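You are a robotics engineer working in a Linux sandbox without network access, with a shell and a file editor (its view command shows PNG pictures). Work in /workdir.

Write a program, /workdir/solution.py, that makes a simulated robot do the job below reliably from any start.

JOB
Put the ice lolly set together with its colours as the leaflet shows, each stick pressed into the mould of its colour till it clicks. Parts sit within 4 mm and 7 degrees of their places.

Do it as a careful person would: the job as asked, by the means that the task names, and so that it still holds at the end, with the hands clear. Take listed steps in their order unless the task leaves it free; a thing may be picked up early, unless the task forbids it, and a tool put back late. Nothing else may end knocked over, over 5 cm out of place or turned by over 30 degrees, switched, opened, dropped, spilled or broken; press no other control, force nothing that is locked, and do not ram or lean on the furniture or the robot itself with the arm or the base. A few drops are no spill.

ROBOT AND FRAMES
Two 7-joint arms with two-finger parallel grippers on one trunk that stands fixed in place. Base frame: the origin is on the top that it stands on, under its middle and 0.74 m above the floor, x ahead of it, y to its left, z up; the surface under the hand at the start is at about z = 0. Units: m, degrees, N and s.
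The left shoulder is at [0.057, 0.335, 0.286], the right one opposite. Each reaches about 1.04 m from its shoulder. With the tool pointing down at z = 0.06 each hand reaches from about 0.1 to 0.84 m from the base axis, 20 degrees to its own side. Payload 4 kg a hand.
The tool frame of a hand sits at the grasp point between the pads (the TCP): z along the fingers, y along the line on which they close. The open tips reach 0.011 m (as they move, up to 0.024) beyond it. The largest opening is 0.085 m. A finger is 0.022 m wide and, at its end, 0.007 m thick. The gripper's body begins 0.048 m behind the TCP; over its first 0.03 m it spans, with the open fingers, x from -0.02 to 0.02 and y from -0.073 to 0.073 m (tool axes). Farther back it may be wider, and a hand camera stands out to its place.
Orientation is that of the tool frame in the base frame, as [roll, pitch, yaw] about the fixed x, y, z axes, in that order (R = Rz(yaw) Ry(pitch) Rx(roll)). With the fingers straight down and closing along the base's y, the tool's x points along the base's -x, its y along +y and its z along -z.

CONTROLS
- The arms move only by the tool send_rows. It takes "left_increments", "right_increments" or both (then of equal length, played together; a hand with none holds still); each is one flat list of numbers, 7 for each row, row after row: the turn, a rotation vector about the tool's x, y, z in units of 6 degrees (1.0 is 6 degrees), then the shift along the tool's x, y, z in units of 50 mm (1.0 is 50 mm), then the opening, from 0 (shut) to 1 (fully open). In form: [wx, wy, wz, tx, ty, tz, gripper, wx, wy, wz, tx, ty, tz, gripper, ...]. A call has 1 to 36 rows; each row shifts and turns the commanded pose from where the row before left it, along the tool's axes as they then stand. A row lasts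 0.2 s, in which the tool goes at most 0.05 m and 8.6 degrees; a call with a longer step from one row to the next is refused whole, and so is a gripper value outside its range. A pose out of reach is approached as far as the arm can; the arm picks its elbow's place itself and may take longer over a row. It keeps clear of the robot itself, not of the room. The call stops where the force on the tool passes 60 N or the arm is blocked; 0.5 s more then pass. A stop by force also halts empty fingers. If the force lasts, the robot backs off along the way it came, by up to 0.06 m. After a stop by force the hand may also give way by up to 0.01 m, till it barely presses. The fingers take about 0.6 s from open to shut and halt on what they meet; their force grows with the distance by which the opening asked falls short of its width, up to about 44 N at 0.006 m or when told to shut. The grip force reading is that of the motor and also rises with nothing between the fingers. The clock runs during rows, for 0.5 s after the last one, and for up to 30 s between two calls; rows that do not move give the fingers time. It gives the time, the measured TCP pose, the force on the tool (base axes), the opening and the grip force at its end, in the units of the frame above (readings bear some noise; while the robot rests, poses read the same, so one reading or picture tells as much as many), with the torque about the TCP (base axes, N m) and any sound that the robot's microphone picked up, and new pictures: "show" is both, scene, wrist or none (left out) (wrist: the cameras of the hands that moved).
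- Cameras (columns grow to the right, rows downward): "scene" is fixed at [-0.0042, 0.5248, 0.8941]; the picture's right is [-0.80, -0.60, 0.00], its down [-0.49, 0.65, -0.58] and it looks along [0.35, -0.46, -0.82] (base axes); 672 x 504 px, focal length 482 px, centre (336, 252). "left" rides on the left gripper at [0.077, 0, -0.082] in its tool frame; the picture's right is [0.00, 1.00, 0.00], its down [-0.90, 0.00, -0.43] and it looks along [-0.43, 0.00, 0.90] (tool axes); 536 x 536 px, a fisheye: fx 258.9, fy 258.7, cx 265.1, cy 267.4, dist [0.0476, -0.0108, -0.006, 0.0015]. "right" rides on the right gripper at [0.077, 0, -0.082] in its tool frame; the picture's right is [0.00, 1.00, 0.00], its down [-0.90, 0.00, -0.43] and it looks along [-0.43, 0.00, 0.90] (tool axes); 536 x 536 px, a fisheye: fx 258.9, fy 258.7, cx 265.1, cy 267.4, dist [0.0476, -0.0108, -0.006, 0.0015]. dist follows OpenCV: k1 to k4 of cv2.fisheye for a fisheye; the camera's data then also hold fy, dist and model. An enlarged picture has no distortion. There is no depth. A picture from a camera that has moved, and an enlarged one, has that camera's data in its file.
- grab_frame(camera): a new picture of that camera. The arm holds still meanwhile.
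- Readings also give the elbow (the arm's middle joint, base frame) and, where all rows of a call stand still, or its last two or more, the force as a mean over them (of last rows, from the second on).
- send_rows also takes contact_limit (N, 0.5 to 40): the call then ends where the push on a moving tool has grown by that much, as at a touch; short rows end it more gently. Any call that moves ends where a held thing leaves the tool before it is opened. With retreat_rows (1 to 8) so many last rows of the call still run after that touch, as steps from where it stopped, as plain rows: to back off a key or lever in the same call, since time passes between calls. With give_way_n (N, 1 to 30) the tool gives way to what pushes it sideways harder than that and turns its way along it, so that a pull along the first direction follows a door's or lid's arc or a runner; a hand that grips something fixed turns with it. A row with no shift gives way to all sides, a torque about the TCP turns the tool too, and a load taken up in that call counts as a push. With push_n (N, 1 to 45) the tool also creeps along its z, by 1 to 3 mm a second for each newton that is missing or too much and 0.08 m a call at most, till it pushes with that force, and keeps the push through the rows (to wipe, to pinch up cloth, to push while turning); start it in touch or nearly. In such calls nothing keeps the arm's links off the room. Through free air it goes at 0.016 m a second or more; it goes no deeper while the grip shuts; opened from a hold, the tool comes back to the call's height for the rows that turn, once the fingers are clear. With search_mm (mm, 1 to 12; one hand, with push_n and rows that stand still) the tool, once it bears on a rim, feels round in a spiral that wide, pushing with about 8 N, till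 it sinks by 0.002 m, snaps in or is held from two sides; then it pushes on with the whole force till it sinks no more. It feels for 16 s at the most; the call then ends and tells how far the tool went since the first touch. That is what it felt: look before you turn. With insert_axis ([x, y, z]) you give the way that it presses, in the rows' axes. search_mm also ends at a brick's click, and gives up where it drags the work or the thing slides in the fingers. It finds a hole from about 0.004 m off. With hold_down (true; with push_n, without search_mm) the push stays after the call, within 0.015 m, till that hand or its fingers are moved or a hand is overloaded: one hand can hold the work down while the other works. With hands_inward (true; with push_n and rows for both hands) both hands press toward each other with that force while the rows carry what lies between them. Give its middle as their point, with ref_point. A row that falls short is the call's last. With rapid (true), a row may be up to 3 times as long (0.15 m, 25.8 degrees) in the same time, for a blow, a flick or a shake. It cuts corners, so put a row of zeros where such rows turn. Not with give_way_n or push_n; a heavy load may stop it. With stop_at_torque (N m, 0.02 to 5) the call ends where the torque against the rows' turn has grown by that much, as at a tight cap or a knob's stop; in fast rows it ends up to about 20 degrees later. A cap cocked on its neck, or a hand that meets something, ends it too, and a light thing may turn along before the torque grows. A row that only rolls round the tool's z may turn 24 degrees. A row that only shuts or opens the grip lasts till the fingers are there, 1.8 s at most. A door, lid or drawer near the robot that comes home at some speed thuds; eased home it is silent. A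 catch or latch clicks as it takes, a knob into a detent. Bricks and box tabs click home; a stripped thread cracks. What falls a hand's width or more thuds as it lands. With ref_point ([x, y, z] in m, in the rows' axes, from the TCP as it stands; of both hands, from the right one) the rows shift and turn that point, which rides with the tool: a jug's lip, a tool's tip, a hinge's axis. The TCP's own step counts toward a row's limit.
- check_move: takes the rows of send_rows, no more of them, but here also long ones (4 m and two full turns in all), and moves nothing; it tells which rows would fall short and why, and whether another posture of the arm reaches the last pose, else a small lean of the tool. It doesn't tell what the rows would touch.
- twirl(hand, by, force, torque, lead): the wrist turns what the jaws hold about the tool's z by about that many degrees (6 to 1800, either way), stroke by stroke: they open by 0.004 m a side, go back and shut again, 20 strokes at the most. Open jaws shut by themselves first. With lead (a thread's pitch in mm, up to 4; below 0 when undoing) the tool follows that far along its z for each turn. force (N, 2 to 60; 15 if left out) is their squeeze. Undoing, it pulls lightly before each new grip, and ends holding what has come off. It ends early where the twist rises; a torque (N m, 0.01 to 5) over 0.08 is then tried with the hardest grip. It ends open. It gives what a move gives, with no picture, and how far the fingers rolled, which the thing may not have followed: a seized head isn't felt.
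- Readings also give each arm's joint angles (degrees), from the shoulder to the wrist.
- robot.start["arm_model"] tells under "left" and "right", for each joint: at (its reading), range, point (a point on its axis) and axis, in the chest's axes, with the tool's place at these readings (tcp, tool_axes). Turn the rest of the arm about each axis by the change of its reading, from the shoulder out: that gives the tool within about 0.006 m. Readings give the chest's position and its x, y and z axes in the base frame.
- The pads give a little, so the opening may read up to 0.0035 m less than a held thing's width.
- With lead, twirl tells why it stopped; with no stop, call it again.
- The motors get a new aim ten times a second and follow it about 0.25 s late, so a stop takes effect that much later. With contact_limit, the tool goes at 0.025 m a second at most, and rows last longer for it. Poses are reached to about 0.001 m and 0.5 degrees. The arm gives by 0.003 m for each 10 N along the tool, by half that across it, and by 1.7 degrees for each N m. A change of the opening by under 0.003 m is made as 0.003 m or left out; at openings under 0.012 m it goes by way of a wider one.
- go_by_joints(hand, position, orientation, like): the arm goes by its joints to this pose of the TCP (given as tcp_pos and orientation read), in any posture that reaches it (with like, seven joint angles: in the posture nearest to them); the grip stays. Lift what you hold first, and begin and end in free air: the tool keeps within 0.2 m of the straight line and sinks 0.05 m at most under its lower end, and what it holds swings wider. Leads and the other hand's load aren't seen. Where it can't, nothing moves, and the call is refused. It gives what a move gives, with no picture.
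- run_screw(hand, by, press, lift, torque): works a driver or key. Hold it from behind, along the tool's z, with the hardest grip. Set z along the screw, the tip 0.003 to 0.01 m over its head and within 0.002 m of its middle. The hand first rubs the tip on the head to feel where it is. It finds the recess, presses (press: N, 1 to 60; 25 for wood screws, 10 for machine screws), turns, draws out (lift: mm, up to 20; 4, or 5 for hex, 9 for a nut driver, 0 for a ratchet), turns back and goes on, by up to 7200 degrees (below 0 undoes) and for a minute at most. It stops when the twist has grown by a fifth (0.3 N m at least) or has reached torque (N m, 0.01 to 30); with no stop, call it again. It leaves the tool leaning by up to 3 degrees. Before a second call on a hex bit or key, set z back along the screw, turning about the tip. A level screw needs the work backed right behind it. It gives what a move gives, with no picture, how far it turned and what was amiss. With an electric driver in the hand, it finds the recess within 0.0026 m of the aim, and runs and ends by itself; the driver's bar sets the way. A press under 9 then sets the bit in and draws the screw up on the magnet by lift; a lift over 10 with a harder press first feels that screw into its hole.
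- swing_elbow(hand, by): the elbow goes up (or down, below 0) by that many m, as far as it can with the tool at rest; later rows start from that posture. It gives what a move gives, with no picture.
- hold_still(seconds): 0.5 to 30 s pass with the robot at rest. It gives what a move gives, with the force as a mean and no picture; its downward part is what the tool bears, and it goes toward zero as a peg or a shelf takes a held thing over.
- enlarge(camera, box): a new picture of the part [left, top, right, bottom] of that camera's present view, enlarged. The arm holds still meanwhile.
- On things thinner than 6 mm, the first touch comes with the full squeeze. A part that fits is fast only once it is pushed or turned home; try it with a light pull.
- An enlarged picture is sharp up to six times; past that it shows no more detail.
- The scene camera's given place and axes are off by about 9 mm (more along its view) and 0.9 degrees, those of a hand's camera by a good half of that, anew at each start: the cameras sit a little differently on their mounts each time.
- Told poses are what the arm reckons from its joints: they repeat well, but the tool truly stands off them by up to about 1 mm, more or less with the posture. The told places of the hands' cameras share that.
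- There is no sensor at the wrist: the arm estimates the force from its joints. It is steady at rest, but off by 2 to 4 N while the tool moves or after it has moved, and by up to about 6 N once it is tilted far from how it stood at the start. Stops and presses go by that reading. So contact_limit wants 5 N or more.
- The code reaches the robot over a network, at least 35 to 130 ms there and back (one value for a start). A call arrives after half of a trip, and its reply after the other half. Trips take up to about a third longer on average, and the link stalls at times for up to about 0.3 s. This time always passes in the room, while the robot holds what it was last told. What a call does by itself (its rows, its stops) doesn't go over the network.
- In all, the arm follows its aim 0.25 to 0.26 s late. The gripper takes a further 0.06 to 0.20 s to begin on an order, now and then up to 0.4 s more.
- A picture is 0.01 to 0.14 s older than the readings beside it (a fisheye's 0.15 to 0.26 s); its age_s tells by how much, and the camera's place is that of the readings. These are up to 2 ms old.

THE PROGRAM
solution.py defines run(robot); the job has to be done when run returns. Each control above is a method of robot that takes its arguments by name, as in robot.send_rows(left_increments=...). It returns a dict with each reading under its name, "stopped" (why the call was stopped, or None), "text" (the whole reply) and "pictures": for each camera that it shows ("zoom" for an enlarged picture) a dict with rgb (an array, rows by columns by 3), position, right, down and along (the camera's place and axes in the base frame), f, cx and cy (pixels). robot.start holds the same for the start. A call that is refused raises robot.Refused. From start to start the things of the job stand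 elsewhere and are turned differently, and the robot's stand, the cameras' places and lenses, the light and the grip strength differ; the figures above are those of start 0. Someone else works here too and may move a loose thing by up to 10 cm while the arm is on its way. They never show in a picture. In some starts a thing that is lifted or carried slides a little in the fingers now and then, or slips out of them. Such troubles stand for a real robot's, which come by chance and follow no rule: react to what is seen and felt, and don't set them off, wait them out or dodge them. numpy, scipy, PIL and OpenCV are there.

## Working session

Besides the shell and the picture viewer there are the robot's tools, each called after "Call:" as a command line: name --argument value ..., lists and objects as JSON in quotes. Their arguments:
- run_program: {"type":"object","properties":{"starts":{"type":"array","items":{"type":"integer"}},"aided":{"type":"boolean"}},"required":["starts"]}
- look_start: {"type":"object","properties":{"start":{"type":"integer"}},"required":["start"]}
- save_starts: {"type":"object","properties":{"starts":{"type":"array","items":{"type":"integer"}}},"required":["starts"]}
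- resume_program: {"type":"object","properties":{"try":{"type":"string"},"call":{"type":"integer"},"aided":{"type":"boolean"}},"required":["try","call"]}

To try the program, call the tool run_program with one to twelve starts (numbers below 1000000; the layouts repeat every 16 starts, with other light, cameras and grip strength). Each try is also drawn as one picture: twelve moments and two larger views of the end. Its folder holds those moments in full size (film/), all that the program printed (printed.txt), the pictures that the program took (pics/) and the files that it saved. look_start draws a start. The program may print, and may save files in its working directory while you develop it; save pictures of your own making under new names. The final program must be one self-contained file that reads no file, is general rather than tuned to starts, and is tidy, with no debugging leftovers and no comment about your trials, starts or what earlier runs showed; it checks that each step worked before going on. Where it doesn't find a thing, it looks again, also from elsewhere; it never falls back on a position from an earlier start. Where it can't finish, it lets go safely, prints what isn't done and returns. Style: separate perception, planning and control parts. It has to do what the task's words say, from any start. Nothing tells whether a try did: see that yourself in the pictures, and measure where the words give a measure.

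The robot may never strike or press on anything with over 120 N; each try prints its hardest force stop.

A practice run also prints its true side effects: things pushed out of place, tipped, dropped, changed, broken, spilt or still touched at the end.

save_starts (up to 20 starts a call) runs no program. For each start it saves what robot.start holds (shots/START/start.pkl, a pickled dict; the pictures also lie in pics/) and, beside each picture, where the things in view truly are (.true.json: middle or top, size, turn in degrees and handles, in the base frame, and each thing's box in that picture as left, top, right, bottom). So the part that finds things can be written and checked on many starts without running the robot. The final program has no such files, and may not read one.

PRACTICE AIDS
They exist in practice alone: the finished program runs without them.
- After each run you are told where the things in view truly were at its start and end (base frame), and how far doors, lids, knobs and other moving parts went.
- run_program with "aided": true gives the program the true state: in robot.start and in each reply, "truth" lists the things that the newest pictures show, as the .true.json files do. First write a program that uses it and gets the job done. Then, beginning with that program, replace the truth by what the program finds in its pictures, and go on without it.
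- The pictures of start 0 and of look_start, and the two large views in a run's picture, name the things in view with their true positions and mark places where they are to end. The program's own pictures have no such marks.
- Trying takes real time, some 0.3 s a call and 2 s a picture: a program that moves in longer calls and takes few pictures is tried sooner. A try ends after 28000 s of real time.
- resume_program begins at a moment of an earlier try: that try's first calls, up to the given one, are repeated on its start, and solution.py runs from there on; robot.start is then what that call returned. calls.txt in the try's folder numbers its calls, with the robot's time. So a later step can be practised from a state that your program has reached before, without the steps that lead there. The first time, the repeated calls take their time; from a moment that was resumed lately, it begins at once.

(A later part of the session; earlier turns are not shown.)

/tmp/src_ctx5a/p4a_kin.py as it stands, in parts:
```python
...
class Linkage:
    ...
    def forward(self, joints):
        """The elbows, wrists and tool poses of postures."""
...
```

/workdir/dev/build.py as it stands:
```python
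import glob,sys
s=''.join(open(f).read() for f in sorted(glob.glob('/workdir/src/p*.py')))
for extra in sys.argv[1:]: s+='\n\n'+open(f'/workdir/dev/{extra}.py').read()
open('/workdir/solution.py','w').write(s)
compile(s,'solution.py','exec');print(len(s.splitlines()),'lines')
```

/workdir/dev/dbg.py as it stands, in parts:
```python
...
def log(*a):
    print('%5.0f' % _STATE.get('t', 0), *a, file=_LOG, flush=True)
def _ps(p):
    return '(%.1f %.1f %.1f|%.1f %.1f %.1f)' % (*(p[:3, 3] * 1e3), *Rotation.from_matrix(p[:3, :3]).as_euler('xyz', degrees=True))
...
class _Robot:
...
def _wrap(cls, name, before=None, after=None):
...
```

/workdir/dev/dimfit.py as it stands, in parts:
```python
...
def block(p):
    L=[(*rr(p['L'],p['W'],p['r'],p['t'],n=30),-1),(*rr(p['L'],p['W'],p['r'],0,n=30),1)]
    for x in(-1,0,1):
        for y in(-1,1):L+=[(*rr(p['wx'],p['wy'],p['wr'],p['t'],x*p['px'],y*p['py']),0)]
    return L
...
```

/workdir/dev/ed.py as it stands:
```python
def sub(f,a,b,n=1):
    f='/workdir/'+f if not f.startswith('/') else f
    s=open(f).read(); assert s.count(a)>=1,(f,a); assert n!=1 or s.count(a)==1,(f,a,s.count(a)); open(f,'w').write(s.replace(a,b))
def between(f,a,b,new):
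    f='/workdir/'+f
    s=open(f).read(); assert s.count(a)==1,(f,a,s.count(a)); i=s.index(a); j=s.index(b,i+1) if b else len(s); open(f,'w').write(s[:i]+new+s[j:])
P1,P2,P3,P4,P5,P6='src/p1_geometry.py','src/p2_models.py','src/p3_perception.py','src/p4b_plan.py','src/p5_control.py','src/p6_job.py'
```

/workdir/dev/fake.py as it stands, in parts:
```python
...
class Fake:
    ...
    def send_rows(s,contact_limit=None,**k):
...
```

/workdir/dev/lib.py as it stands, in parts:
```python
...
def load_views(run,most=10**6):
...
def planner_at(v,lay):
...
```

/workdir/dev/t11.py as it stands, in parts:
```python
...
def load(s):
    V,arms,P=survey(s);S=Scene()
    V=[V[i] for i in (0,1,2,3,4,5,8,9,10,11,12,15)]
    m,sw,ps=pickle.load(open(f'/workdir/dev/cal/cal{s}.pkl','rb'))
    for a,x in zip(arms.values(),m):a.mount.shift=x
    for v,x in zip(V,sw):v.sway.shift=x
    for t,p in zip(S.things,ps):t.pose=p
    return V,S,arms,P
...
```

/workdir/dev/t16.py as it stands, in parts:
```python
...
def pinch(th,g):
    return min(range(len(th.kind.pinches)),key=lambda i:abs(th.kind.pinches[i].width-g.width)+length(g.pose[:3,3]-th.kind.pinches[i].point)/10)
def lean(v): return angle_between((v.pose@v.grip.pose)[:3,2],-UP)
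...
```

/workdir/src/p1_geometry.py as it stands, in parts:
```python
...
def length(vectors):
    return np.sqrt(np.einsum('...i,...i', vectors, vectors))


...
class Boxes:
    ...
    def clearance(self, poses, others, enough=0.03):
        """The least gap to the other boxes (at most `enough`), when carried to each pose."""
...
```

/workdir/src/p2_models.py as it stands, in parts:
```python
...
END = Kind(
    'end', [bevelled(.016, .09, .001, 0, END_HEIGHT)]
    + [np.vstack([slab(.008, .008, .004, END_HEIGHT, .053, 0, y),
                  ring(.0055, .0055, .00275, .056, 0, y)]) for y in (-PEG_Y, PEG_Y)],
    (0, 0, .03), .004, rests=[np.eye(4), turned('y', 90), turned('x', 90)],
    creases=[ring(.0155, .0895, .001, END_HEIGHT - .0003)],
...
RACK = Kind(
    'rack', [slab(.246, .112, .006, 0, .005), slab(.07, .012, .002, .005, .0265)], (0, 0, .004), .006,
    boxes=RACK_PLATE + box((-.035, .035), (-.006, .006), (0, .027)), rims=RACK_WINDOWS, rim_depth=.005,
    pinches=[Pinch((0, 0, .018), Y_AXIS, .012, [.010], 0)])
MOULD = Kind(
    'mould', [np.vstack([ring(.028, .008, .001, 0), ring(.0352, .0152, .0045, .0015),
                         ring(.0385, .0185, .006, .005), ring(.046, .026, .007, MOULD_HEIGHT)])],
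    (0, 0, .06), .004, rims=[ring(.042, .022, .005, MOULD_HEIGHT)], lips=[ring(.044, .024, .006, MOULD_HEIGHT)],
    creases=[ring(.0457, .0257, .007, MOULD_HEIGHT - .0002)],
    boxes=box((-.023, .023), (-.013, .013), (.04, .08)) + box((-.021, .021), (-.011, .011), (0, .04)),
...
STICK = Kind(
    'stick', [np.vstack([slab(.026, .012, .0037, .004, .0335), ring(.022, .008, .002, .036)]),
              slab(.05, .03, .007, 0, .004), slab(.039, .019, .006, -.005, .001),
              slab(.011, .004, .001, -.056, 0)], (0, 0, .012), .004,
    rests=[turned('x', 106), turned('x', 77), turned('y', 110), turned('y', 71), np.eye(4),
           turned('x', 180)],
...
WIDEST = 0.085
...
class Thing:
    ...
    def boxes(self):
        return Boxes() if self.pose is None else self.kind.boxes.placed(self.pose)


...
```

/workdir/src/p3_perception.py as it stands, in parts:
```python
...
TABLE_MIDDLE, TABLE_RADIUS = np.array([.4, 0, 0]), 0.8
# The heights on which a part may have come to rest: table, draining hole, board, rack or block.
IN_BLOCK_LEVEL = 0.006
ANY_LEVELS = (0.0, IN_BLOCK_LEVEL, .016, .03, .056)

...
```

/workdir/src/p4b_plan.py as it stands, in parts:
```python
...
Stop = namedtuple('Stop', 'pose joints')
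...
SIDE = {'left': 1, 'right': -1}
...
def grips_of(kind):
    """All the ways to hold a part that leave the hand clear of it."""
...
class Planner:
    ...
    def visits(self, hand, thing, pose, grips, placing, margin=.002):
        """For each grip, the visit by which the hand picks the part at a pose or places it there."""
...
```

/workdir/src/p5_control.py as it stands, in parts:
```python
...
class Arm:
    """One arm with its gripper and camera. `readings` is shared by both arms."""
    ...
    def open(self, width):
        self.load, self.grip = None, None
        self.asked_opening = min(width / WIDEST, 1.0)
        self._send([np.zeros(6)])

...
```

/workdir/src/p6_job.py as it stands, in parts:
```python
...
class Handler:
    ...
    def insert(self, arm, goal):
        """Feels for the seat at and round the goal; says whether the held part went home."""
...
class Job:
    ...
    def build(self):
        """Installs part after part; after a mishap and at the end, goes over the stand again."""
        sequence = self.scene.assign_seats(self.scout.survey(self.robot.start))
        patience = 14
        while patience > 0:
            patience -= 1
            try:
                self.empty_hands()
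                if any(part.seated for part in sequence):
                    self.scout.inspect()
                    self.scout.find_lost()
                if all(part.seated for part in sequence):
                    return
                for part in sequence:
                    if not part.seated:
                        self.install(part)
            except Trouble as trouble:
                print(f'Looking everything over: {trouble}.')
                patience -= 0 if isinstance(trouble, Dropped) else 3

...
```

```bash
cd /workdir && python - <<'E'
exec(open('/workdir/dev/ed.py').read())
sub(P3,'''# The heights on which a part may have come to rest: table, draining hole, board, rack or block.''','''# The heights on which a part may have come to rest: table, draining hole, board, rack, block or moulds.''')
sub(P3,"(0.0, IN_BLOCK_LEVEL, .016, .03, .056)","(0.0, IN_BLOCK_LEVEL, .016, .03, .056, .08)")
sub(P6,'''        patience = 14
        while patience > 0:
            patience -= 1
''','''        patience = 30
        while patience > 0:
            patience -= 1
''')
sub(P6,"patience -= 0 if isinstance(trouble, Dropped) else 3","patience -= 0 if isinstance(trouble, Dropped) else 5")
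E
cat > dev/stress.py <<'E'
# ---- practice only: lets parts go at random early in a carry ----
_RNG = [None]; _DROPS = Counter()
_old_travel = Arm.travel
def _travel(self, stop, linkage):
    if _RNG[0] is None: _RNG[0] = np.random.default_rng(int(abs(self.robot.start['pictures']['left']['rgb'].sum())) % 100000)
    r = _RNG[0]
    if self.load and _STATE.get('grab') != _STATE.get('seen'):
        _STATE['seen'] = _STATE.get('grab')
        if r.random() < {STICK: .4, MOULD: .3, END: .3, RACK: .3}[self.load.kind] and _DROPS[self.load.name] < 2 and _DROPS.total() < 9:
            J = np.linspace(self.joints, stop.joints, 60); T = linkage.forward(J)[2]
            way = np.cumsum(length(np.diff(T[:, :3, 3], axis=0, prepend=T[:1, :3, 3])))
            k = max(1, int(min(np.searchsorted(way, r.uniform(0, .25)), 59)))
            _old_travel(self, Stop(T[k], J[k]), linkage)
            _DROPS[self.load.name] += 1; log('STRESS drop', self.load.name, _ps(self.load.pose))
            self.robot.send_rows(**{f'{self.hand}_increments': [0.] * 6 + [min(1., (self.width + .014) / WIDEST)] + ([0.] * 6 + [min(1., (self.width + .014) / WIDEST)]) * 3})
            self.robot.send_rows(**{f'{self.hand}_increments': [0.] * 14})
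    return _old_travel(self, stop, linkage)
Arm.travel = _travel
_wrap(Arm, 'shut', after=lambda s, *a: _STATE.update(grab=_STATE.get('grab', 0) + 1))
def _truth(self, r, dt, thing, views):
    rep = _STATE.get('truth') or {}
    key = {'first end': 'stand end', 'second end': 'stand end', 'rack': 'mould rack', 'base': 'lolly stand base'}.get(thing.name, thing.name.replace(' ', ' lolly '))
    log('  TRUTH', key, rep.get(key), 'mine', thing.pose is not None and _ps(thing.pose))
_wrap(Scout, 'locate', after=_truth)
_old_get = _Robot.__getattr__
def _get(s, name):
    f = _old_get(s, name)
    def call(**k):
        rep = f(**k)
        t = rep.get('truth')
        if t:
            for x in (t.get('things', []) if isinstance(t, dict) else t):
                if isinstance(x, dict) and 'name' in x: _STATE.setdefault('truth', {})[x['name']] = (x.get('centre'), x.get('yaw'), x.get('tilt'))
        return rep
    return call
_Robot.__getattr__ = _get
_print = lambda *a, **k: None
E
python dev/build.py dbg stress && mkdir -p bak/ctx7_run020 && cp src/*.py bak/ctx7_run020/ && OMP_NUM_THREADS=1 timeout 100 python dev/fake.py 2 2>&1 | tail -n 5 | cut -c1-200; tail -n 4 /tmp/fake2/log.txt | cut -c1-200; grep -c STRESS /tmp/fake2/log.txt
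```

```text
2151 lines
0
```

```bash
cd /workdir && OMP_NUM_THREADS=1 timeout 280 python dev/fake.py 2 > /tmp/f2.txt 2>&1; tail -n 5 /tmp/f2.txt | cut -c1-200; grep "STRESS\|PRINT\|Error\|TRUTH" /tmp/fake2/log.txt | cut -c1-160 | head -n 20; tail -n 2 /tmp/fake2/log.txt | cut -c1-160
```

```text
(no output)
```

```bash
cd /workdir && ls -la /tmp/fake2 | head; uptime; ps aux --sort=-%cpu | head -n 5 | cut -c1-160; tail -n 12 dev/fake.py | cut -c1-260
```

```text
total 27732
drwxr-xr-x  2 agent agent     4096 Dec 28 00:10 .
drwxrwxrwt 12 root  root      4096 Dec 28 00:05 ..
-rw-r--r--  1 agent agent        0 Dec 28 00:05 log.txt
-rw-r--r--  1 agent agent    51588 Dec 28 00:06 v011.jpg
-rw-r--r--  1 agent agent    42586 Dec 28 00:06 v012.jpg
-rw-r--r--  1 agent agent    28198 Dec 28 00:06 v014.jpg
-rw-r--r--  1 agent agent    28931 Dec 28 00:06 v016.jpg
-rw-r--r--  1 agent agent    44797 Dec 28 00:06 v017.jpg
-rw-r--r--  1 agent agent    36585 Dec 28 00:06 v018.jpg
 00:10:58 up  7:24,  0 users,  load average: 0.52, 0.73, 0.91
USER       PID %CPU %MEM    VSZ   RSS TTY      STAT START   TIME COMMAND
root      4665  0.4  0.0      0     0 ?        I    Dec27   0:58 [kdamond.0]
root         1  0.4  0.3  65960 13740 ?        S<Ll Dec27   2:00 /process_api --firecracker-init --addr 0.0.0.0:2024 --max-ws-buffer-size 32768 --block-local-co
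root        51  0.3  0.0      0     0 ?        S    Dec27   1:20 [kswapd0]
            if not s.held[h] and w<old-.001:
                for t in s.S.parts:
                    q=apply(inverse(T)@t.pose,skin(t.kind));e=finger_reach(old*.6);y=q[(abs(q[:,0])<.011)&(q[:,2]<e)&(q[:,2]>e-.038)&(abs(q[:,1])<old/2),1]
                    if len(y)>3 and np.ptp(y)>w: s.held[h]=(t,moved(y=-(y.max()+y.min())/2)@inverse(T)@t.pose);w=np.ptp(y);break
            elif s.held[h]: w=old
            s.R[h+'_gripper_width']=w
        s.knocks(h,s.pose(h)[None]);return s.reply(.5+.2*len(rows),**out)
if __name__=='__main__':
    lay=int(sys.argv[1]);opt={a.split('=')[0]:list(map(int,a.split('=')[1].split(','))) for a in sys.argv[2:]}
    F=Fake(lay,opt);d=f'/tmp/fake{lay}';os.system(f'rm -rf {d};mkdir {d}');os.chdir(d);G={}
    exec(compile(open('/workdir/solution.py').read(),'solution.py','exec'),G);t0=time.time();G['run'](F)
    print('lay',lay,'sim %.0f real %.0f'%(F.t,time.time()-t0),'off:',[t.name for t in F.seat if min(length((g-t.pose)[:3,3]) for x,g in F.seat.items() if x.kind is t.kind and x.colour==t.colour)>.004])
```

```bash
cd /workdir && sed -i '$d' dev/stress.py && cat >> dev/stress.py <<'E'
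def print(*a, **k):
    if k: _print(*a, **k)
    else:
        log('PRINT', *a)
        if not a[0].startswith(('Trying', 'Looking')): _print(*a)
E
python dev/build.py dbg stress && OMP_NUM_THREADS=1 timeout 200 python dev/fake.py 2 > /tmp/f2.txt 2>&1; tail -n 5 /tmp/f2.txt | cut -c1-200; grep "STRESS\|PRINT\|Error\|TRUTH" /tmp/fake2/log.txt | cut -c1-160 | head -n 12; tail -n 1 /tmp/fake2/log.txt | cut -c1-160
```

```text
2155 lines
   96 STRESS drop first end (537.0 42.9 140.0|0.1 0.0 52.0)
   98 PRINT Looking everything over: the first end slipped out of the right hand.
  114   TRUTH stand end None mine (524.8 54.4 45.0|90.0 0.0 6.0)
  148 STRESS drop first end (311.0 -92.0 125.0|-0.0 0.0 90.0)
  151 PRINT Looking everything over: the first end slipped out of the left hand.
  166   TRUTH stand end None mine (290.1 -125.0 44.7|90.1 0.0 88.7)
  302 STRESS drop red mould (269.0 99.7 106.7|0.0 0.0 100.5)
  304 PRINT Looking everything over: the red mould slipped out of the right hand.
  321   TRUTH red lolly mould None mine (225.3 138.1 -0.3|-0.1 0.0 86.4)
  331 STRESS drop red mould (343.7 85.9 125.0|0.0 0.0 90.0)
  333 PRINT Looking everything over: the red mould slipped out of the right hand.
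  350   TRUTH red lolly mould None mine (397.3 36.0 -0.2|-0.1 -0.1 93.6)
  812  look_at [700. 180.   0.]
```

Call:
run_program --starts '[32,33,34,35,36,39,41,43]' --aided true

```text
start 32: the program ran to its end; ended at 1376 s after 894 calls; force stops 0; side effects: none; picture: runs/020_start32/film.png
truly, at the start (base frame, m): lolly stand base middle [0.321, 0.125, 0.008], turned -105.0 degrees; stand end middle [0.471, 0.056, 0.028], turned -3.0 degrees; stand end middle [0.471, 0.185, 0.028], turned 16.0 degrees; mould rack middle [0.32, -0.218, 0.014], turned -92.0 degrees; red lolly mould middle [0.274, 0.368, 0.04], turned -70.0 degrees; orange lolly mould middle [0.383, 0.509, 0.04], turned 22.0 degrees; yellow lolly mould middle [0.289, 0.492, 0.04], turned -119.0 degrees; green lolly mould middle [0.537, 0.265, 0.04], turned -167.0 degrees; blue lolly mould middle [0.467, 0.476, 0.04], turned -29.0 degrees; purple lolly mould middle [0.402, 0.385, 0.04], turned -117.0 degrees; red lolly stick middle [0.585, 0.101, 0.018], turned -147.0 degrees; orange lolly stick middle [0.205, -0.151, 0.018], turned -54.0 degrees; yellow lolly stick middle [0.443, -0.35, 0.018], turned -126.0 degrees; green lolly stick middle [0.504, -0.05, 0.018], turned -124.0 degrees; blue lolly stick middle [0.594, -0.303, 0.018], turned -159.0 degrees; purple lolly stick middle [0.591, -0.151, 0.018], turned 67.0 degrees
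truly, at the end (base frame, m): lolly stand base middle [0.322, 0.126, 0.008], turned -105.0 degrees; stand end middle [0.292, 0.018, 0.033], turned 75.0 degrees; stand end middle [0.35, 0.235, 0.033], turned 75.0 degrees; mould rack middle [0.321, 0.127, 0.065], turned -105.0 degrees; red lolly mould middle [0.369, 0.182, 0.045], turned -104.0 degrees; orange lolly mould middle [0.352, 0.119, 0.045], turned -105.0 degrees; yellow lolly mould middle [0.335, 0.054, 0.045], turned 75.0 degrees; green lolly mould middle [0.305, 0.2, 0.045], turned -105.0 degrees; blue lolly mould middle [0.288, 0.135, 0.045], turned -105.0 degrees; purple lolly mould middle [0.271, 0.073, 0.045], turned -105.0 degrees; red lolly stick middle [0.369, 0.182, 0.075], turned 74.0 degrees; orange lolly stick middle [0.352, 0.119, 0.075], turned -105.0 degrees; yellow lolly stick middle [0.335, 0.054, 0.075], turned 75.0 degrees; green lolly stick middle [0.305, 0.2, 0.075], turned -105.0 degrees; blue lolly stick middle [0.288, 0.135, 0.075], turned -105.0 degrees; purple lolly stick middle [0.271, 0.073, 0.075], turned 75.0 degrees
The set is put together.

start 33: the program ran to its end; ended at 2003 s after 1219 calls; force stops 0; side effects: none; picture: runs/020_start33/film.png
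truly, at the start (base frame, m): lolly stand base middle [0.36, 0.243, 0.008], turned -4.0 degrees; stand end middle [0.315, 0.374, 0.028], turned -58.0 degrees; stand end middle [0.497, 0.096, 0.028], turned 53.0 degrees; mould rack middle [0.154, -0.061, 0.014], turned -84.0 degrees; red lolly mould middle [0.577, 0.553, 0.04], turned -163.0 degrees; orange lolly mould middle [0.455, 0.522, 0.04], turned 113.0 degrees; yellow lolly mould middle [0.194, 0.472, 0.04], turned 112.0 degrees; green lolly mould middle [0.325, 0.505, 0.04], turned -53.0 degrees; blue lolly mould middle [0.54, 0.342, 0.04], turned 5.0 degrees; purple lolly mould middle [0.354, 0.566, 0.04], turned 12.0 degrees; red lolly stick middle [0.326, 0.101, 0.018], turned 61.0 degrees; orange lolly stick middle [0.278, -0.205, 0.018], turned -176.0 degrees; yellow lolly stick middle [0.463, 0.029, 0.018], turned 114.0 degrees; green lolly stick middle [0.305, 0.003, 0.018], turned -179.0 degrees; blue lolly stick middle [0.585, -0.16, 0.018], turned 102.0 degrees; purple lolly stick middle [0.358, -0.14, 0.018], turned 174.0 degrees
truly, at the end (base frame, m): lolly stand base middle [0.36, 0.243, 0.008], turned -4.0 degrees; stand end middle [0.249, 0.253, 0.033], turned -4.0 degrees; stand end middle [0.472, 0.234, 0.033], turned -5.0 degrees; mould rack middle [0.36, 0.244, 0.065], turned -5.0 degrees; red lolly mould middle [0.424, 0.204, 0.045], turned -5.0 degrees; orange lolly mould middle [0.357, 0.212, 0.045], turned -5.0 degrees; yellow lolly mould middle [0.291, 0.217, 0.045], turned -5.0 degrees; green lolly mould middle [0.43, 0.271, 0.045], turned 175.0 degrees; blue lolly mould middle [0.364, 0.276, 0.045], turned -5.0 degrees; purple lolly mould middle [0.298, 0.283, 0.045],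 turned -5.0 degrees; red lolly stick middle [0.424, 0.206, 0.075], turned -4.0 degrees; orange lolly stick middle [0.357, 0.212, 0.075], turned 175.0 degrees; yellow lolly stick middle [0.291, 0.217, 0.075], turned 176.0 degrees; green lolly stick middle [0.43, 0.271, 0.075], turned 175.0 degrees; blue lolly stick middle [0.364, 0.276, 0.075], turned 176.0 degrees; purple lolly stick middle [0.298, 0.283, 0.075], turned -4.0 degrees
The set is put together.

start 34: the program ran to its end; ended at 2738 s after 1177 calls; force stops 0; side effects: none; picture: runs/020_start34/film.png
truly, at the start (base frame, m): lolly stand base middle [0.311, 0.02, 0.008], turned -90.0 degrees; stand end middle [0.339, 0.327, 0.028], turned 132.0 degrees; stand end middle [0.537, 0.043, 0.028], turned 52.0 degrees; mould rack middle [0.254, -0.257, 0.014], turned 18.0 degrees; red lolly mould middle [0.156, 0.092, 0.04], turned 117.0 degrees; orange lolly mould middle [0.424, 0.367, 0.04], turned -5.0 degrees; yellow lolly mould middle [0.462, 0.091, 0.04], turned 99.0 degrees; green lolly mould middle [0.556, 0.15, 0.04], turned 142.0 degrees; blue lolly mould middle [0.59, -0.068, 0.04], turned -89.0 degrees; purple lolly mould middle [0.453, 0.313, 0.04], turned 81.0 degrees; red lolly stick middle [0.571, -0.278, 0.018], turned 130.0 degrees; orange lolly stick middle [0.593, -0.385, 0.018], turned -41.0 degrees; yellow lolly stick middle [0.58, -0.163, 0.018], turned -166.0 degrees; green lolly stick middle [0.437, -0.06, 0.018], turned -139.0 degrees; blue lolly stick middle [0.394, -0.407, 0.018], turned 124.0 degrees; purple lolly stick middle [0.441, -0.255, 0.052], turned -90.0 degrees
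truly, at the end (base frame, m): lolly stand base middle [0.311, 0.02, 0.008], turned -90.0 degrees; stand end middle [0.31, 0.132, 0.033], turned 90.0 degrees; stand end middle [0.312, -0.092, 0.033], turned 90.0 degrees; mould rack middle [0.311, 0.02, 0.065], turned 91.0 degrees; red lolly mould middle [0.343, 0.085, 0.045], turned 90.0 degrees; orange lolly mould middle [0.345, 0.021, 0.045], turned 91.0 degrees; yellow lolly mould middle [0.344, -0.047, 0.045], turned 91.0 degrees; green lolly mould middle [0.278, 0.085, 0.045], turned 89.0 degrees; blue lolly mould middle [0.277, 0.019, 0.045], turned -89.0 degrees; purple lolly mould middle [0.28, -0.047, 0.045], turned 90.0 degrees; red lolly stick middle [0.343, 0.085, 0.075], turned 91.0 degrees; orange lolly stick middle [0.345, 0.021, 0.075], turned -90.0 degrees; yellow lolly stick middle [0.618, -0.147, 0.018], turned -163.0 degrees; green lolly stick middle [0.437, -0.06, 0.018], turned -139.0 degrees; blue lolly stick middle [0.39, -0.412, 0.018], turned 74.0 degrees; purple lolly stick middle [0.422, -0.306, 0.052], turned -64.0 degrees
Not done: yellow stick, green stick, blue stick, purple stick.

start 35: the program ran to its end; ended at 1541 s after 994 calls; force stops 0; side effects: none; picture: runs/020_start35/film.png
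truly, at the start (base frame, m): lolly stand base middle [0.319, 0.091, 0.008], turned -85.0 degrees; stand end middle [0.468, 0.206, 0.028], turned 122.0 degrees; stand end middle [0.47, 0.092, 0.028], turned 148.0 degrees; mould rack middle [0.266, -0.225, 0.014], turned 72.0 degrees; red lolly mould middle [0.249, 0.349, 0.04], turned -112.0 degrees; orange lolly mould middle [0.461, 0.354, 0.04], turned 180.0 degrees; yellow lolly mould middle [0.473, -0.006, 0.04], turned -30.0 degrees; green lolly mould middle [0.528, 0.394, 0.04], turned 22.0 degrees; blue lolly mould middle [0.367, 0.305, 0.04], turned -3.0 degrees; purple lolly mould middle [0.399, 0.42, 0.04], turned 45.0 degrees; red lolly stick middle [0.418, -0.374, 0.018], turned -166.0 degrees; orange lolly stick middle [0.57, -0.085, 0.018], turned 174.0 degrees; yellow lolly stick middle [0.701, -0.214, 0.018], turned -90.0 degrees; green lolly stick middle [0.571, -0.227, 0.018], turned -20.0 degrees; blue lolly stick middle [0.531, -0.34, 0.018], turned 78.0 degrees; purple lolly stick middle [0.573, 0.151, 0.018], turned -151.0 degrees
truly, at the end (base frame, m): lolly stand base middle [0.319, 0.091, 0.008], turned -84.0 degrees; stand end middle [0.308, 0.203, 0.033], turned -84.0 degrees; stand end middle [0.33, -0.02, 0.033], turned 96.0 degrees; mould rack middle [0.318, 0.091, 0.065], turned 96.0 degrees; orange lolly mould middle [0.351, 0.094, 0.045], turned 96.0 degrees; yellow lolly mould middle [0.357, 0.028, 0.045], turned -84.0 degrees; green lolly mould middle [0.28, 0.153, 0.045], turned -84.0 degrees; blue lolly mould middle [0.286, 0.089, 0.045], turned -84.0 degrees; purple lolly mould middle [0.292, 0.023, 0.045], turned -84.0 degrees; red lolly stick middle [0.345, 0.161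, 0.075], turned 96.0 degrees; orange lolly stick middle [0.351, 0.094, 0.075], turned 96.0 degrees; yellow lolly stick middle [0.357, 0.028, 0.075], turned -85.0 degrees; green lolly stick middle [0.28, 0.153, 0.075], turned 95.0 degrees; blue lolly stick middle [0.286, 0.089, 0.075], turned -84.0 degrees; purple lolly stick middle [0.292, 0.023, 0.075], turned -85.0 degrees
The set is put together.

start 36: the program ran to its end; ended at 838 s after 448 calls; force stops 0; side effects: none; picture: runs/020_start36/film.png
truly, at the start (base frame, m): lolly stand base middle [0.303, -0.083, 0.008], turned 177.0 degrees; stand end middle [0.494, 0.221, 0.028], turned -85.0 degrees; stand end middle [0.35, 0.191, 0.028], turned -37.0 degrees; mould rack middle [0.674, -0.126, 0.014], turned -115.0 degrees; red lolly mould middle [0.11, 0.056, 0.04], turned 169.0 degrees; orange lolly mould middle [0.086, 0.141, 0.04], turned 128.0 degrees; yellow lolly mould middle [0.235, 0.224, 0.04], turned 151.0 degrees; green lolly mould middle [0.193, 0.045, 0.04], turned -37.0 degrees; blue lolly mould middle [0.295, 0.106, 0.04], turned -175.0 degrees; purple lolly mould middle [0.047, 0.223, 0.04], turned -164.0 degrees; red lolly stick middle [0.664, 0.259, 0.018], turned 63.0 degrees; orange lolly stick middle [0.803, 0.083, 0.018], turned 170.0 degrees; yellow lolly stick middle [0.817, 0.146, 0.018], turned -135.0 degrees; green lolly stick middle [0.583, 0.149, 0.052], turned 0.0 degrees; blue lolly stick middle [0.431, 0.113, 0.018], turned -176.0 degrees; purple lolly stick middle [0.772, 0.244, 0.018], turned -49.0 degrees
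truly, at the end (base frame, m): lolly stand base middle [0.303, -0.083, 0.008], turned 178.0 degrees; stand end middle [0.415, -0.089, 0.033], turned 177.0 degrees; stand end middle [0.192, -0.078, 0.033], turned 177.0 degrees; mould rack middle [0.304, -0.084, 0.065], turned 177.0 degrees; red lolly mould middle [0.227, 0.123, 0.011], turned 160.0 degrees; orange lolly mould middle [0.305, -0.052, 0.045], turned 177.0 degrees; yellow lolly mould middle [0.235, 0.224, 0.04], turned 151.0 degrees; green lolly mould middle [0.253, 0.04, 0.011], turned -120.0 degrees; blue lolly mould middle [0.295, 0.106, 0.04], turned -175.0 degrees; purple lolly mould middle [0.047, 0.223, 0.04], turned -164.0 degrees; red lolly stick middle [0.664, 0.259, 0.018], turned 63.0 degrees; orange lolly stick middle [0.803, 0.083, 0.018], turned 170.0 degrees; yellow lolly stick middle [0.817, 0.146, 0.018], turned -135.0 degrees; green lolly stick middle [0.583, 0.149, 0.052], turned 0.0 degrees; blue lolly stick middle [0.431, 0.113, 0.018], turned -176.0 degrees; purple lolly stick middle [0.772, 0.244, 0.018], turned -49.0 degrees
Not done: red mould, yellow mould, green mould, blue mould, purple mould, red stick, orange stick, yellow stick, green stick, blue stick, purple stick.

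start 39: the program ran to its end; ended at 2080 s after 1332 calls; force stops 0; side effects: none; picture: runs/020_start39/film.png
truly, at the start (base frame, m): lolly stand base middle [0.252, 0.237, 0.008], turned -1.0 degrees; stand end middle [0.456, 0.27, 0.028], turned -29.0 degrees; stand end middle [0.304, 0.069, 0.028], turned 19.0 degrees; mould rack middle [0.197, -0.149, 0.014], turned -98.0 degrees; red lolly mould middle [0.319, 0.497, 0.04], turned 6.0 degrees; orange lolly mould middle [0.578, 0.376, 0.04], turned -6.0 degrees; yellow lolly mould middle [0.497, 0.373, 0.04], turned 155.0 degrees; green lolly mould middle [0.547, 0.557, 0.04], turned 115.0 degrees; blue lolly mould middle [0.282, 0.373, 0.04], turned -66.0 degrees; purple lolly mould middle [0.38, 0.395, 0.04], turned 97.0 degrees; red lolly stick middle [0.335, -0.21, 0.018], turned -92.0 degrees; orange lolly stick middle [0.551, 0.068, 0.018], turned 30.0 degrees; yellow lolly stick middle [0.385, -0.065, 0.018], turned -26.0 degrees; green lolly stick middle [0.594, -0.206, 0.018], turned -124.0 degrees; blue lolly stick middle [0.574, 0.186, 0.018], turned 172.0 degrees; purple lolly stick middle [0.403, 0.068, 0.018], turned -99.0 degrees
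truly, at the end (base frame, m): lolly stand base middle [0.252, 0.239, 0.008], turned -1.0 degrees; stand end middle [0.363, 0.237, 0.033], turned -1.0 degrees; stand end middle [0.139, 0.24, 0.033], turned 179.0 degrees; mould rack middle [0.25, 0.238, 0.065], turned -1.0 degrees; red lolly mould middle [0.315, 0.205, 0.045], turned -1.0 degrees; orange lolly mould middle [0.249, 0.206, 0.045], turned -1.0 degrees; yellow lolly mould middle [0.183, 0.207, 0.045], turned 179.0 degrees; green lolly mould middle [0.317, 0.271, 0.045], turned -1.0 degrees; blue lolly mould middle [0.25, 0.272, 0.045], turned -1.0 degrees; purple lolly mould middle [0.184, 0.272, 0.045], turned 179.0 degrees; red lolly stick middle [0.315, 0.205, 0.075], turned 179.0 degrees; orange lolly stick middle [0.249, 0.206, 0.075], turned 179.0 degrees; yellow lolly stick middle [0.183, 0.207, 0.075], turned 0.0 degrees; green lolly stick middle [0.317, 0.271, 0.075], turned -179.0 degrees; blue lolly stick middle [0.25, 0.272, 0.075], turned -1.0 degrees; purple lolly stick middle [0.184, 0.272, 0.075], turned -180.0 degrees
The set is put together.

start 41: the program ran to its end; ended at 844 s after 441 calls; force stops 0; side effects: none; picture: runs/020_start41/film.png
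truly, at the start (base frame, m): lolly stand base middle [0.274, 0.106, 0.008], turned -95.0 degrees; stand end middle [0.414, 0.082, 0.028], turned 10.0 degrees; stand end middle [0.477, 0.026, 0.028], turned 148.0 degrees; mould rack middle [0.27, -0.168, 0.014], turned -92.0 degrees; red lolly mould middle [0.424, 0.222, 0.04], turned 91.0 degrees; orange lolly mould middle [0.325, 0.452, 0.04], turned -114.0 degrees; yellow lolly mould middle [0.347, 0.281, 0.04], turned 150.0 degrees; green lolly mould middle [0.304, 0.348, 0.04], turned -30.0 degrees; blue lolly mould middle [0.236, 0.342, 0.04], turned -42.0 degrees; purple lolly mould middle [0.45, 0.551, 0.04], turned -162.0 degrees; red lolly stick middle [0.516, -0.112, 0.018], turned -139.0 degrees; orange lolly stick middle [0.509, -0.3, 0.018], turned 112.0 degrees; yellow lolly stick middle [0.516, 0.228, 0.018], turned 75.0 degrees; green lolly stick middle [0.543, -0.213, 0.018], turned 179.0 degrees; blue lolly stick middle [0.12, -0.08, 0.018], turned 94.0 degrees; purple lolly stick middle [0.392, -0.313, 0.018], turned -81.0 degrees
truly, at the end (base frame, m): lolly stand base middle [0.274, 0.106, 0.008], turned -95.0 degrees; stand end middle [0.283, 0.218, 0.033], turned 85.0 degrees; stand end middle [0.264, -0.006, 0.033], turned 85.0 degrees; mould rack middle [0.273, 0.105, 0.065], turned -95.0 degrees; red lolly mould middle [0.312, 0.168, 0.045], turned 85.0 degrees; orange lolly mould middle [0.305, 0.103, 0.045], turned -95.0 degrees; yellow lolly mould middle [0.3, 0.037, 0.045], turned 85.0 degrees; green lolly mould middle [0.36, 0.191, 0.021], turned 93.0 degrees; blue lolly mould middle [0.24, 0.109, 0.045], turned -95.0 degrees; purple lolly mould middle [0.45, 0.551, 0.04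], turned -162.0 degrees; red lolly stick middle [0.516, -0.112, 0.018], turned -139.0 degrees; orange lolly stick middle [0.509, -0.3, 0.018], turned 112.0 degrees; yellow lolly stick middle [0.516, 0.228, 0.018], turned 75.0 degrees; green lolly stick middle [0.543, -0.213, 0.018], turned 179.0 degrees; blue lolly stick middle [0.12, -0.08, 0.018], turned 94.0 degrees; purple lolly stick middle [0.392, -0.313, 0.018], turned -81.0 degrees
Not done: green mould, purple mould, red stick, orange stick, yellow stick, green stick, blue stick, purple stick.

start 43: the program ran to its end; ended at 2292 s after 1271 calls; force stops 0; side effects: none; picture: runs/020_start43/film.png
truly, at the start (base frame, m): lolly stand base middle [0.22, 0.025, 0.008], turned 3.0 degrees; stand end middle [0.342, 0.362, 0.028], turned 65.0 degrees; stand end middle [0.404, 0.146, 0.028], turned 175.0 degrees; mould rack middle [0.178, -0.189, 0.014], turned -4.0 degrees; red lolly mould middle [0.513, 0.305, 0.04], turned -67.0 degrees; orange lolly mould middle [0.463, 0.411, 0.04], turned -88.0 degrees; yellow lolly mould middle [0.166, 0.133, 0.04], turned 23.0 degrees; green lolly mould middle [0.372, 0.237, 0.04], turned 54.0 degrees; blue lolly mould middle [0.456, 0.297, 0.04], turned -90.0 degrees; purple lolly mould middle [0.482, 0.224, 0.04], turned -58.0 degrees; red lolly stick middle [0.45, -0.082, 0.018], turned 118.0 degrees; orange lolly stick middle [0.579, -0.292, 0.018], turned -42.0 degrees; yellow lolly stick middle [0.528, -0.068, 0.018], turned -6.0 degrees; green lolly stick middle [0.388, -0.067, 0.018], turned 79.0 degrees; blue lolly stick middle [0.524, -0.256, 0.018], turned -172.0 degrees; purple lolly stick middle [0.51, -0.143, 0.018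], turned -128.0 degrees
truly, at the end (base frame, m): lolly stand base middle [0.22, 0.025, 0.008], turned 3.0 degrees; stand end middle [0.109, 0.019, 0.033], turned -177.0 degrees; stand end middle [0.332, 0.031, 0.033], turned -177.0 degrees; mould rack middle [0.221, 0.026, 0.065], turned 3.0 degrees; orange lolly mould middle [0.224, -0.007, 0.045], turned -177.0 degrees; yellow lolly mould middle [0.156, -0.011, 0.045], turned 3.0 degrees; green lolly mould middle [0.284, 0.062, 0.045], turned 3.0 degrees; blue lolly mould middle [0.22, 0.059, 0.045], turned -177.0 degrees; purple lolly mould middle [0.153, 0.055, 0.045], turned -177.0 degrees; red lolly stick middle [0.29, -0.004, 0.075], turned -177.0 degrees; orange lolly stick middle [0.224, -0.007, 0.075], turned 4.0 degrees; yellow lolly stick middle [0.156, -0.011, 0.075], turned 3.0 degrees; green lolly stick middle [0.284, 0.062, 0.075], turned -177.0 degrees; blue lolly stick middle [0.22, 0.059, 0.075], turned 4.0 degrees; purple lolly stick middle [0.153, 0.055, 0.075], turned 3.0 degrees; long fruit board middle [0.42, 0.57, 0.008], turned -91.0 degrees
The set is put together.
```

```bash
cd /workdir && for s in 32 33 34 35 36 39 41 43; do echo "$s drops $(grep -c STRESS runs/020_start$s/log.txt) $(grep END runs/020_start$s/log.txt): $(grep PRINT runs/020_start$s/log.txt | grep -v slipped | cut -c13- | sed 's/Trying again: //; s/Looking everything over: /L:/; s/the //g' | sort | uniq -c | sort -rn | tr -s ' ' | tr '\n' ' ' | cut -c1-420)"; done; echo; awk '/STRESS/{b=""} {b=b"\n"$0} END{print b}' runs/020_start34/log.txt | cut -c1-150 | grep -v look_at | head -n 22
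```

```text
32 drops 4  1376 END real 1272 cpu 231:  1 rack is not where it was.  1 purple stick is not where it was.  1 green stick does not lie as it seemed.  1 The set is put together. 
33 drops 9  2003 END real 1800 cpu 349:  1 rack is not where it was.  1 green stick is not where it was.  1 The set is put together.  1 L:there is no way to bring first end to its place. 
34 drops 6  2738 END real 2614 cpu 952:  5 purple stick is not where it was.  3 L:draining block is nowhere to be seen.  2 it is unclear how red mould sits in right hand.  2 blue stick is not where it was.  1 left arm does not get where it should.  1 draining block is not where it was.  1 Not done: yellow stick, green stick, blue stick, purple stick.  1 L:there is no clear way for right arm. 
35 drops 7  1541 END real 1376 cpu 232:  1 The set is put together. 
36 drops 1   838 END real 1072 cpu 323:  5 L:there is no way to bring red mould to its place.  1 Not done: red mould, yellow mould, green mould, blue mould, purple mould, red stick, orange stick, yellow stick, green stick, blue stick, purple stick. 
39 drops 9  2080 END real 1782 cpu 275:  1 purple stick is not where it was.  1 purple stick does not lie as it seemed.  1 purple stick did not go home.  1 blue stick does not lie as it seemed.  1 The set is put together. 
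41 drops 3   844 END real 927 cpu 225:  5 L:there is no way to bring green mould to its place.  1 Not done: green mould, purple mould, red stick, orange stick, yellow stick, green stick, blue stick, purple stick. 
43 drops 8  2292 END real 2134 cpu 529:  2 green stick is not where it was.  2 L:there is no clear way for right arm.  1 right hand missed orange stick.  1 orange stick is not where it was.  1 The set is put together.  1 L:there is no clear way for left arm. 


 2730 STRESS drop yellow stick (544.1 112.3 168.3|66.6 0.3 -179.8)
 2734 PRINT Looking everything over: the yellow stick slipped out of the left hand.
 2738 PRINT Not done: yellow stick, green stick, blue stick, purple stick.
 2738 END real 2614 cpu 952
```

```bash
cd /workdir && grep -n "STRESS\|PRINT\|TRUTH" runs/020_start34/log.txt | cut -c1-140 | tail -n 36 | head -n 24; n=$(grep -n "does not get where" runs/020_start34/log.txt | cut -d: -f1); sed -n "$((n-6)),$((n+1))p" runs/020_start34/log.txt | cut -c1-160; grep "best draining" runs/020_start34/log.txt | cut -c1-100 | sed -n '3,6p'
```

```text
126:  446 PRINT Looking everything over: the red mould slipped out of the right hand.
134:  469   TRUTH red lolly mould ([0.342, 0.087, 0.045], 93.0, 0) mine (344.8 85.1 86.3|-176.4 4.3 91.3)
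143:  512 PRINT Trying again: the left arm does not get where it should.
147:  560 PRINT Trying again: it is unclear how the red mould sits in the right hand.
150:  569 PRINT Trying again: it is unclear how the red mould sits in the right hand.
155:  596   TRUTH red lolly mould ([0.28, -0.183, 0.021], -89.0, 87) mine (280.5 -221.3 18.6|23.3 86.9 114.3)
158:  611 PRINT Trying again: the draining block is not where it was.
187:  894 PRINT Looking everything over: the draining block is nowhere to be seen.
220: 1285 PRINT Looking everything over: the draining block is nowhere to be seen.
241: 1416 PRINT Looking everything over: there is no clear way for the right arm.
274: 1786 PRINT Looking everything over: the draining block is nowhere to be seen.
296: 1947   TRUTH draining lolly block None mine (159.0 -737.6 80.0|-0.1 0.0 179.9)
299: 1973 PRINT Trying again: the purple stick is not where it was.
303: 1981   TRUTH purple lolly stick ([0.422, -0.306, 0.052], -64.0, 0) mine (423.1 -304.2 62.2|-0.0 0.0 115.8)
360: 2153 STRESS drop green mould (506.9 120.1 95.1|-0.3 -0.1 132.5)
362: 2158 PRINT Looking everything over: the green mould slipped out of the left hand.
378: 2186   TRUTH green lolly mould ([0.506, 0.121, 0.04], 132.0, 0) mine (507.8 120.1 -0.2|1.2 1.0 132.0)
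413: 2272 PRINT Trying again: the purple stick is not where it was.
417: 2279   TRUTH purple lolly stick ([0.422, -0.306, 0.052], -64.0, 0) mine (422.3 -304.6 61.8|0.0 -0.0 115.9)
420: 2294 PRINT Trying again: the blue stick is not where it was.
424: 2300   TRUTH blue lolly stick ([0.39, -0.412, 0.018], 74.0, 106) mine (399.4 -413.3 15.2|106.0 -0.0 73.7)
427: 2312 PRINT Trying again: the purple stick is not where it was.
431: 2319   TRUTH orange lolly stick ([0.593, -0.385, 0.018], -41.0, 106) mine (585.9 -391.3 15.6|106.0 0.0 -41.4)
436: 2329   TRUTH purple lolly stick ([0.422, -0.306, 0.052], -64.0, 0) mine (422.3 -304.9 61.9|-0.0 -0.0 115.8)
  478    refit red mould v88 q0.45 f0.43 n256 (346.9 84.3 87.7|-174.0 0.5 92.8) shift [-0.4  1.3 -1.7  3.2  0.4 -0.1  0.1] 
  482    #299 send r {'contact_limit': 6.0} [346.5  83.7  85.6] F [-1.2 -0.9  2.4] w42.9 
  486 PLAN #301 red mould ('10.3', None, 'left p0 lean53 pen0', 'left p0 lean45 pen0') 0.3s
  505    held red mould v90 q0.35 f0.36 n199 (262.1 -285.5 127.5|-173.2 83.6 -79.4) shift [ 2.6 -1.8  1.  -3.4 -1.4 -1.4  0. ] 1.3s
  505    held red mould v92 q0.49 f0.47 n123 (264.3 -279.2 135.7|175.7 19.6 -92.6) shift [-7.6 -2.4  1.5  3.6 -5.9  1.2  0.1] 1.4s
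  512    #313 send l {'contact_limit': 14.0} [ 259.6 -182.5  106.9] F [ 1.4 -1.1 -0.7] w47.5 row 18 : 
  512 PRINT Trying again: the left arm does not get where it should.
  512 PLAN #313 red mould ('4.0', None, 'left p0 lean44 pen0', 'left p0 lean0 pen0') 0.2s
  628    best draining block none 3.1s
  640    best draining block none 4.5s
  649    best draining block none 5.0s
  660    best draining block none 6.8s
```

```bash
cd /workdir && cat > dev/why.py <<'E'
# why.py RUN LAYOUT name viewno : what bars the picking of a part
import sys;sys.path.insert(0,'/workdir/dev')
from t16 import *
run,lay,name,n=sys.argv[1],int(sys.argv[2]),sys.argv[3],int(sys.argv[4])
V=load_views(run,n+30)
while n<len(V)-1 and V[n].d['things'][name][0] is None:n+=1
S,P=planner_at(V[n],lay);th=S.named[name];print('view',n,ps(th.pose))
print('near',[(t.name,round(th.boxes().clearance(np.eye(4)[None],t.boxes(),.06)[0]*1e3)) for t in S.things if t is not th and t.pose is not None and th.boxes().clearance(np.eye(4)[None],t.boxes(),.06)[0]<.06])
G=grips_of(th.kind)
for h in SIDE:
    v=[x for x in P.visits(h,th,th.pose,G,False) if x];print(h,len(v),[(round(x.cost,1),pinch(th,x.grip),round(lean(x))) for x in sorted(v,key=lambda x:x.cost)[:4]])
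E
for s in 36 41; do grep "PLAN\|best\|TRUTH\|STRESS" runs/020_start$s/log.txt | awk '/STRESS/{b=""} {b=b"\n"$0} END{print b}' | cut -c1-140 | sed -n '2,9p'; done; grep -B9 -A4 "no way to bring" runs/020_start33/log.txt | grep -v look_at | cut -c1-140
```

```text
  177 STRESS drop second end (493.4 218.9 141.0|0.6 -0.2 95.3)
  197    best second end v33 q0.85 f0.93 n170 (493.4 211.6 -3.4|-1.9 -0.3 96.4) shift [-0.4 -0.2 -3.2  0.5 -1.9  0.1 -0. ] 1.6s
  197   TRUTH stand end ([0.192, -0.079, 0.033], 178.0, 0) mine (493.4 211.6 1.0|-1.9 -0.3 96.4)
  197 PLAN #94 second end ('0.8', 'left p0 lean2 pen0', None, 'left p0 lean0 pen0') 0.2s
  212 PLAN #105 second end ('0.5', None, None, 'left p0 lean0 pen0') 0.1s
  230    best second end v42 q0.82 f0.83 n171 (494.6 189.0 -3.8|0.8 -0.7 90.0) shift [  2.7   1.5 -19.8   0.6   0.8  -0.2  -0. ] 1.7s
  230   TRUTH stand end ([0.192, -0.079, 0.033], 178.0, 0) mine (494.6 189.0 0.2|0.8 -0.7 90.0)
  230 PLAN #118 second end ('0.7', 'left p0 lean1 pen0', None, 'left p0 lean0 pen0') 0.2s
  534 STRESS drop green mould (365.0 261.7 90.7|-30.2 76.3 -76.0)
  562    best green mould v103 q0.38 f0.42 n86 (364.0 217.6 24.5|-11.7 79.3 -79.2) shift [-2.8  2.8 -2.8 -7.7 -1.  -1.5 -0.1] 1.0s
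  568    best green mould v105 q0.81 f0.90 n251 (359.5 229.7 18.6|0.1 87.0 -86.9) shift [-10.3  -0.9  -0.4  -0.   -0.   -7.9   0.1] 
  568   TRUTH green lolly mould ([0.36, 0.191, 0.021], 93.0, 87) mine (359.5 229.7 18.6|0.1 87.0 -86.9)
  568 PLAN #340 green mould None 0.1s
  568 PLAN #340 green mould None 0.9s
  576    best green mould v107 q0.84 f0.97 n162 (359.8 230.2 18.8|0.1 87.0 -86.9) shift [-7.6 -3.5 -0.2  0.  -0.  -7.9 -0. ] 
  576   TRUTH green lolly mould ([0.36, 0.191, 0.021], 93.0, 87) mine (359.8 230.2 18.8|0.1 87.0 -86.9)
  224   TRUTH stand end ([0.472, 0.234, 0.033], -5.0, 0) mine (280.4 376.4 7.8|-86.0 90.0 2.8)
  224 PLAN #95 first end None 0.1s
  224 PLAN #95 first end None 1.0s
  224 LOCATE first end
  237    best first end v37 q0.68 f0.62 n207 (279.8 419.5 9.1|-6.4 67.0 -96.0) shift [ -2.    5.4 -17.3 -22.8   2.9   2.2  -0.6] 2.7s
  237   TRUTH stand end ([0.472, 0.234, 0.033], -5.0, 0) mine (279.8 419.5 9.1|-6.4 67.0 -96.0)
  237 PLAN #99 first end None 0.1s
  237 PLAN #99 first end None 1.3s
  237 PRINT Looking everything over: there is no way to bring the first end to its place.
  265    refit base v40 q0.86 f0.80 n834 (360.0 242.5 0.3|-0.0 -0.1 175.8) shift [-0.6 -0.3  0.3  0.   0.1 -0.   0.3] 
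  265    seated second end v40 q0.74 f0.83 n128 (472.0 233.9 4.7|-0.2 0.4 175.6) shift [ 0.1 -0.4 -0.3  0.1 -0.4 -0.1 -0.2] 
  265    seated second end v40 q0.76 f0.84 n127 (472.9 234.0 4.1|-0.2 1.5 175.5) shift [ 0.5 -0.3 -0.9  0.1 -1.5 -0.3 -0.1] 
```

```bash
cd /workdir && awk '/PLAN.*red mould/{p=1} p' runs/020_start36/log.txt | grep -v "look_at\|seated" | cut -c1-135 | head -n 16; OMP_NUM_THREADS=1 python dev/why.py 020_start36 4 "red mould" 72;  OMP_NUM_THREADS=1 python dev/why.py 020_start41 9 "green mould" 108; grep -B12 -A10 "no way to bring" runs/020_start33/log.txt | grep "STRESS\|best" | cut -c1-110;  grep -B3 "no clear way" runs/020_start43/log.txt | cut -c1-130
```

```text
  360 PLAN #218 red mould ('1.4', 'right p0 lean0 pen0', None, 'right p0 lean0 pen0') 0.1s
  365    refit red mould v73 q0.75 f0.70 n300 (109.5 57.2 -0.4|0.0 -0.0 169.0) shift [-1.3  1.3 -0.4 -0.   0.  -0.4 -1. ] 
  367    refit red mould v75 q0.82 f0.75 n630 (109.6 57.2 -1.2|-0.0 -0.1 168.9) shift [ 0.1  0.  -1.2  0.   0.1 -0.1 -1.3] 
  371    #227 send r {'contact_limit': 6.0} [110.   57.3  84.4] F [-0.1 -0.5  1.4] w47.2 
  374 PLAN #229 red mould ('0.8', None, None, 'right p0 lean0 pen0') 0.1s
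  376    #230 go_b r {} [110.6  58.7 216.5] F [0.4 0.9 0.1] w0.0 stopped : the held thing left the tool heard: thud
  376 PRINT Looking everything over: the red mould slipped out of the right hand.
  392    refit rack v78 q0.91 f0.94 n1317 (304.2 -82.9 48.9|0.0 -0.1 -2.7) shift [-0.1 -0.4 -1.8  0.  -0.1  0.  -0.2] 
  392 LOCATE red mould
  398    best red mould v80 q0.89 f1.00 n171 (128.8 89.4 5.1|87.3 1.4 133.3) shift [  1.5  -0.7 -10.   -1.2  -0.7  -0.1   0.1] 
  398   TRUTH red lolly mould ([0.158, 0.116, 0.011], 133.0, 87) mine (128.8 89.4 9.1|87.3 1.4 133.3)
  398 PLAN #242 red mould ('4.7', 'right p1 lean3 pen0', 'left p0 lean45 pen0', 'left p0 lean0 pen0') 0.2s
  402    refit red mould v82 q0.75 f0.80 n247 (129.9 89.9 8.0|86.9 -0.0 133.5) shift [ 1.   0.7 -0.9  0.1 -0.   0.2 -1.1] 
  407    refit red mould v84 q0.76 f0.70 n508 (129.8 89.8 7.4|86.9 -0.0 133.5) shift [-0.1 -0.2 -1.5  0.1 -0.1 -0.1 -1.2] 
  413    #258 send r {'contact_limit': 6.0} [179.7 137.6  25.6] F [0.5 0.6 1. ] w68.0 
  416 PLAN #260 red mould ('3.4', None, 'left p0 lean45 pen0', 'left p0 lean0 pen0') 0.2s
view 72 (110.8 56.0 -0.5|-0.1 -0.0 169.4)
near [('green mould', 34)]
left 28 [(np.float64(0.8), 0, 15), (np.float64(1.1), 0, 0), (np.float64(1.1), 0, 15), (np.float64(1.2), 0, 0)]
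right 32 [(np.float64(0.4), 0, 0), (np.float64(0.5), 0, 15), (np.float64(0.7), 0, 0), (np.float64(0.8), 0, 15)]
view 112 (359.5 229.8 19.1|-0.2 87.0 -87.1)
near [('base', 0), ('rack', 11), ('red mould', 22), ('orange mould', 31), ('first end', 20)]
left 0 []
right 0 []
  224    best first end v35 q0.66 f0.70 n207 (280.4 376.4 7.8|-86.0 90.0 2.8) shift [-0.  -0.4 -0.2  0.  -0.  
  237    best first end v37 q0.68 f0.62 n207 (279.8 419.5 9.1|-6.4 67.0 -96.0) shift [ -2.    5.4 -17.3 -22.8 
  274    best first end v42 q0.69 f0.70 n210 (278.8 376.6 7.5|-84.2 86.9 3.9) shift [-0.6  0.1  0.   0.2 -3.  
  778  look_at [240. 300.   0.]
  792    best orange stick v140 q0.19 f0.23 n105 (434.1 265.9 104.9|180.0 70.0 24.3) shift [-2.4 -3.1 -0.  -0.  -0.   6.8 -0.1] 7.
  792  look_at [-120.   40.    0.]
  802 PRINT Looking everything over: there is no clear way for the left arm.
--
  845  look_at [-100. -300.    0.]
  874    best orange stick v149 q0.36 f0.38 n158 (713.7 -621.7 104.9|-180.0 70.0 93.8) shift [-1.6 -0.9  0.  -0.  -0.  -0.3 -0. ] 
  874  look_at [ 420. -120.    0.]
  874 PRINT Looking everything over: there is no clear way for the right arm.
--
  913  look_at [ 800. -500.    0.]
  920    best orange stick v156 q0.21 f0.20 n222 (719.5 -615.6 103.6|-0.0 71.0 -78.5) shift [ 1.8  1.3 -0.   0.   0.   3.4  0.3] 9
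  920  look_at [-100. -300.    0.]
  920 PRINT Looking everything over: there is no clear way for the right arm.
```

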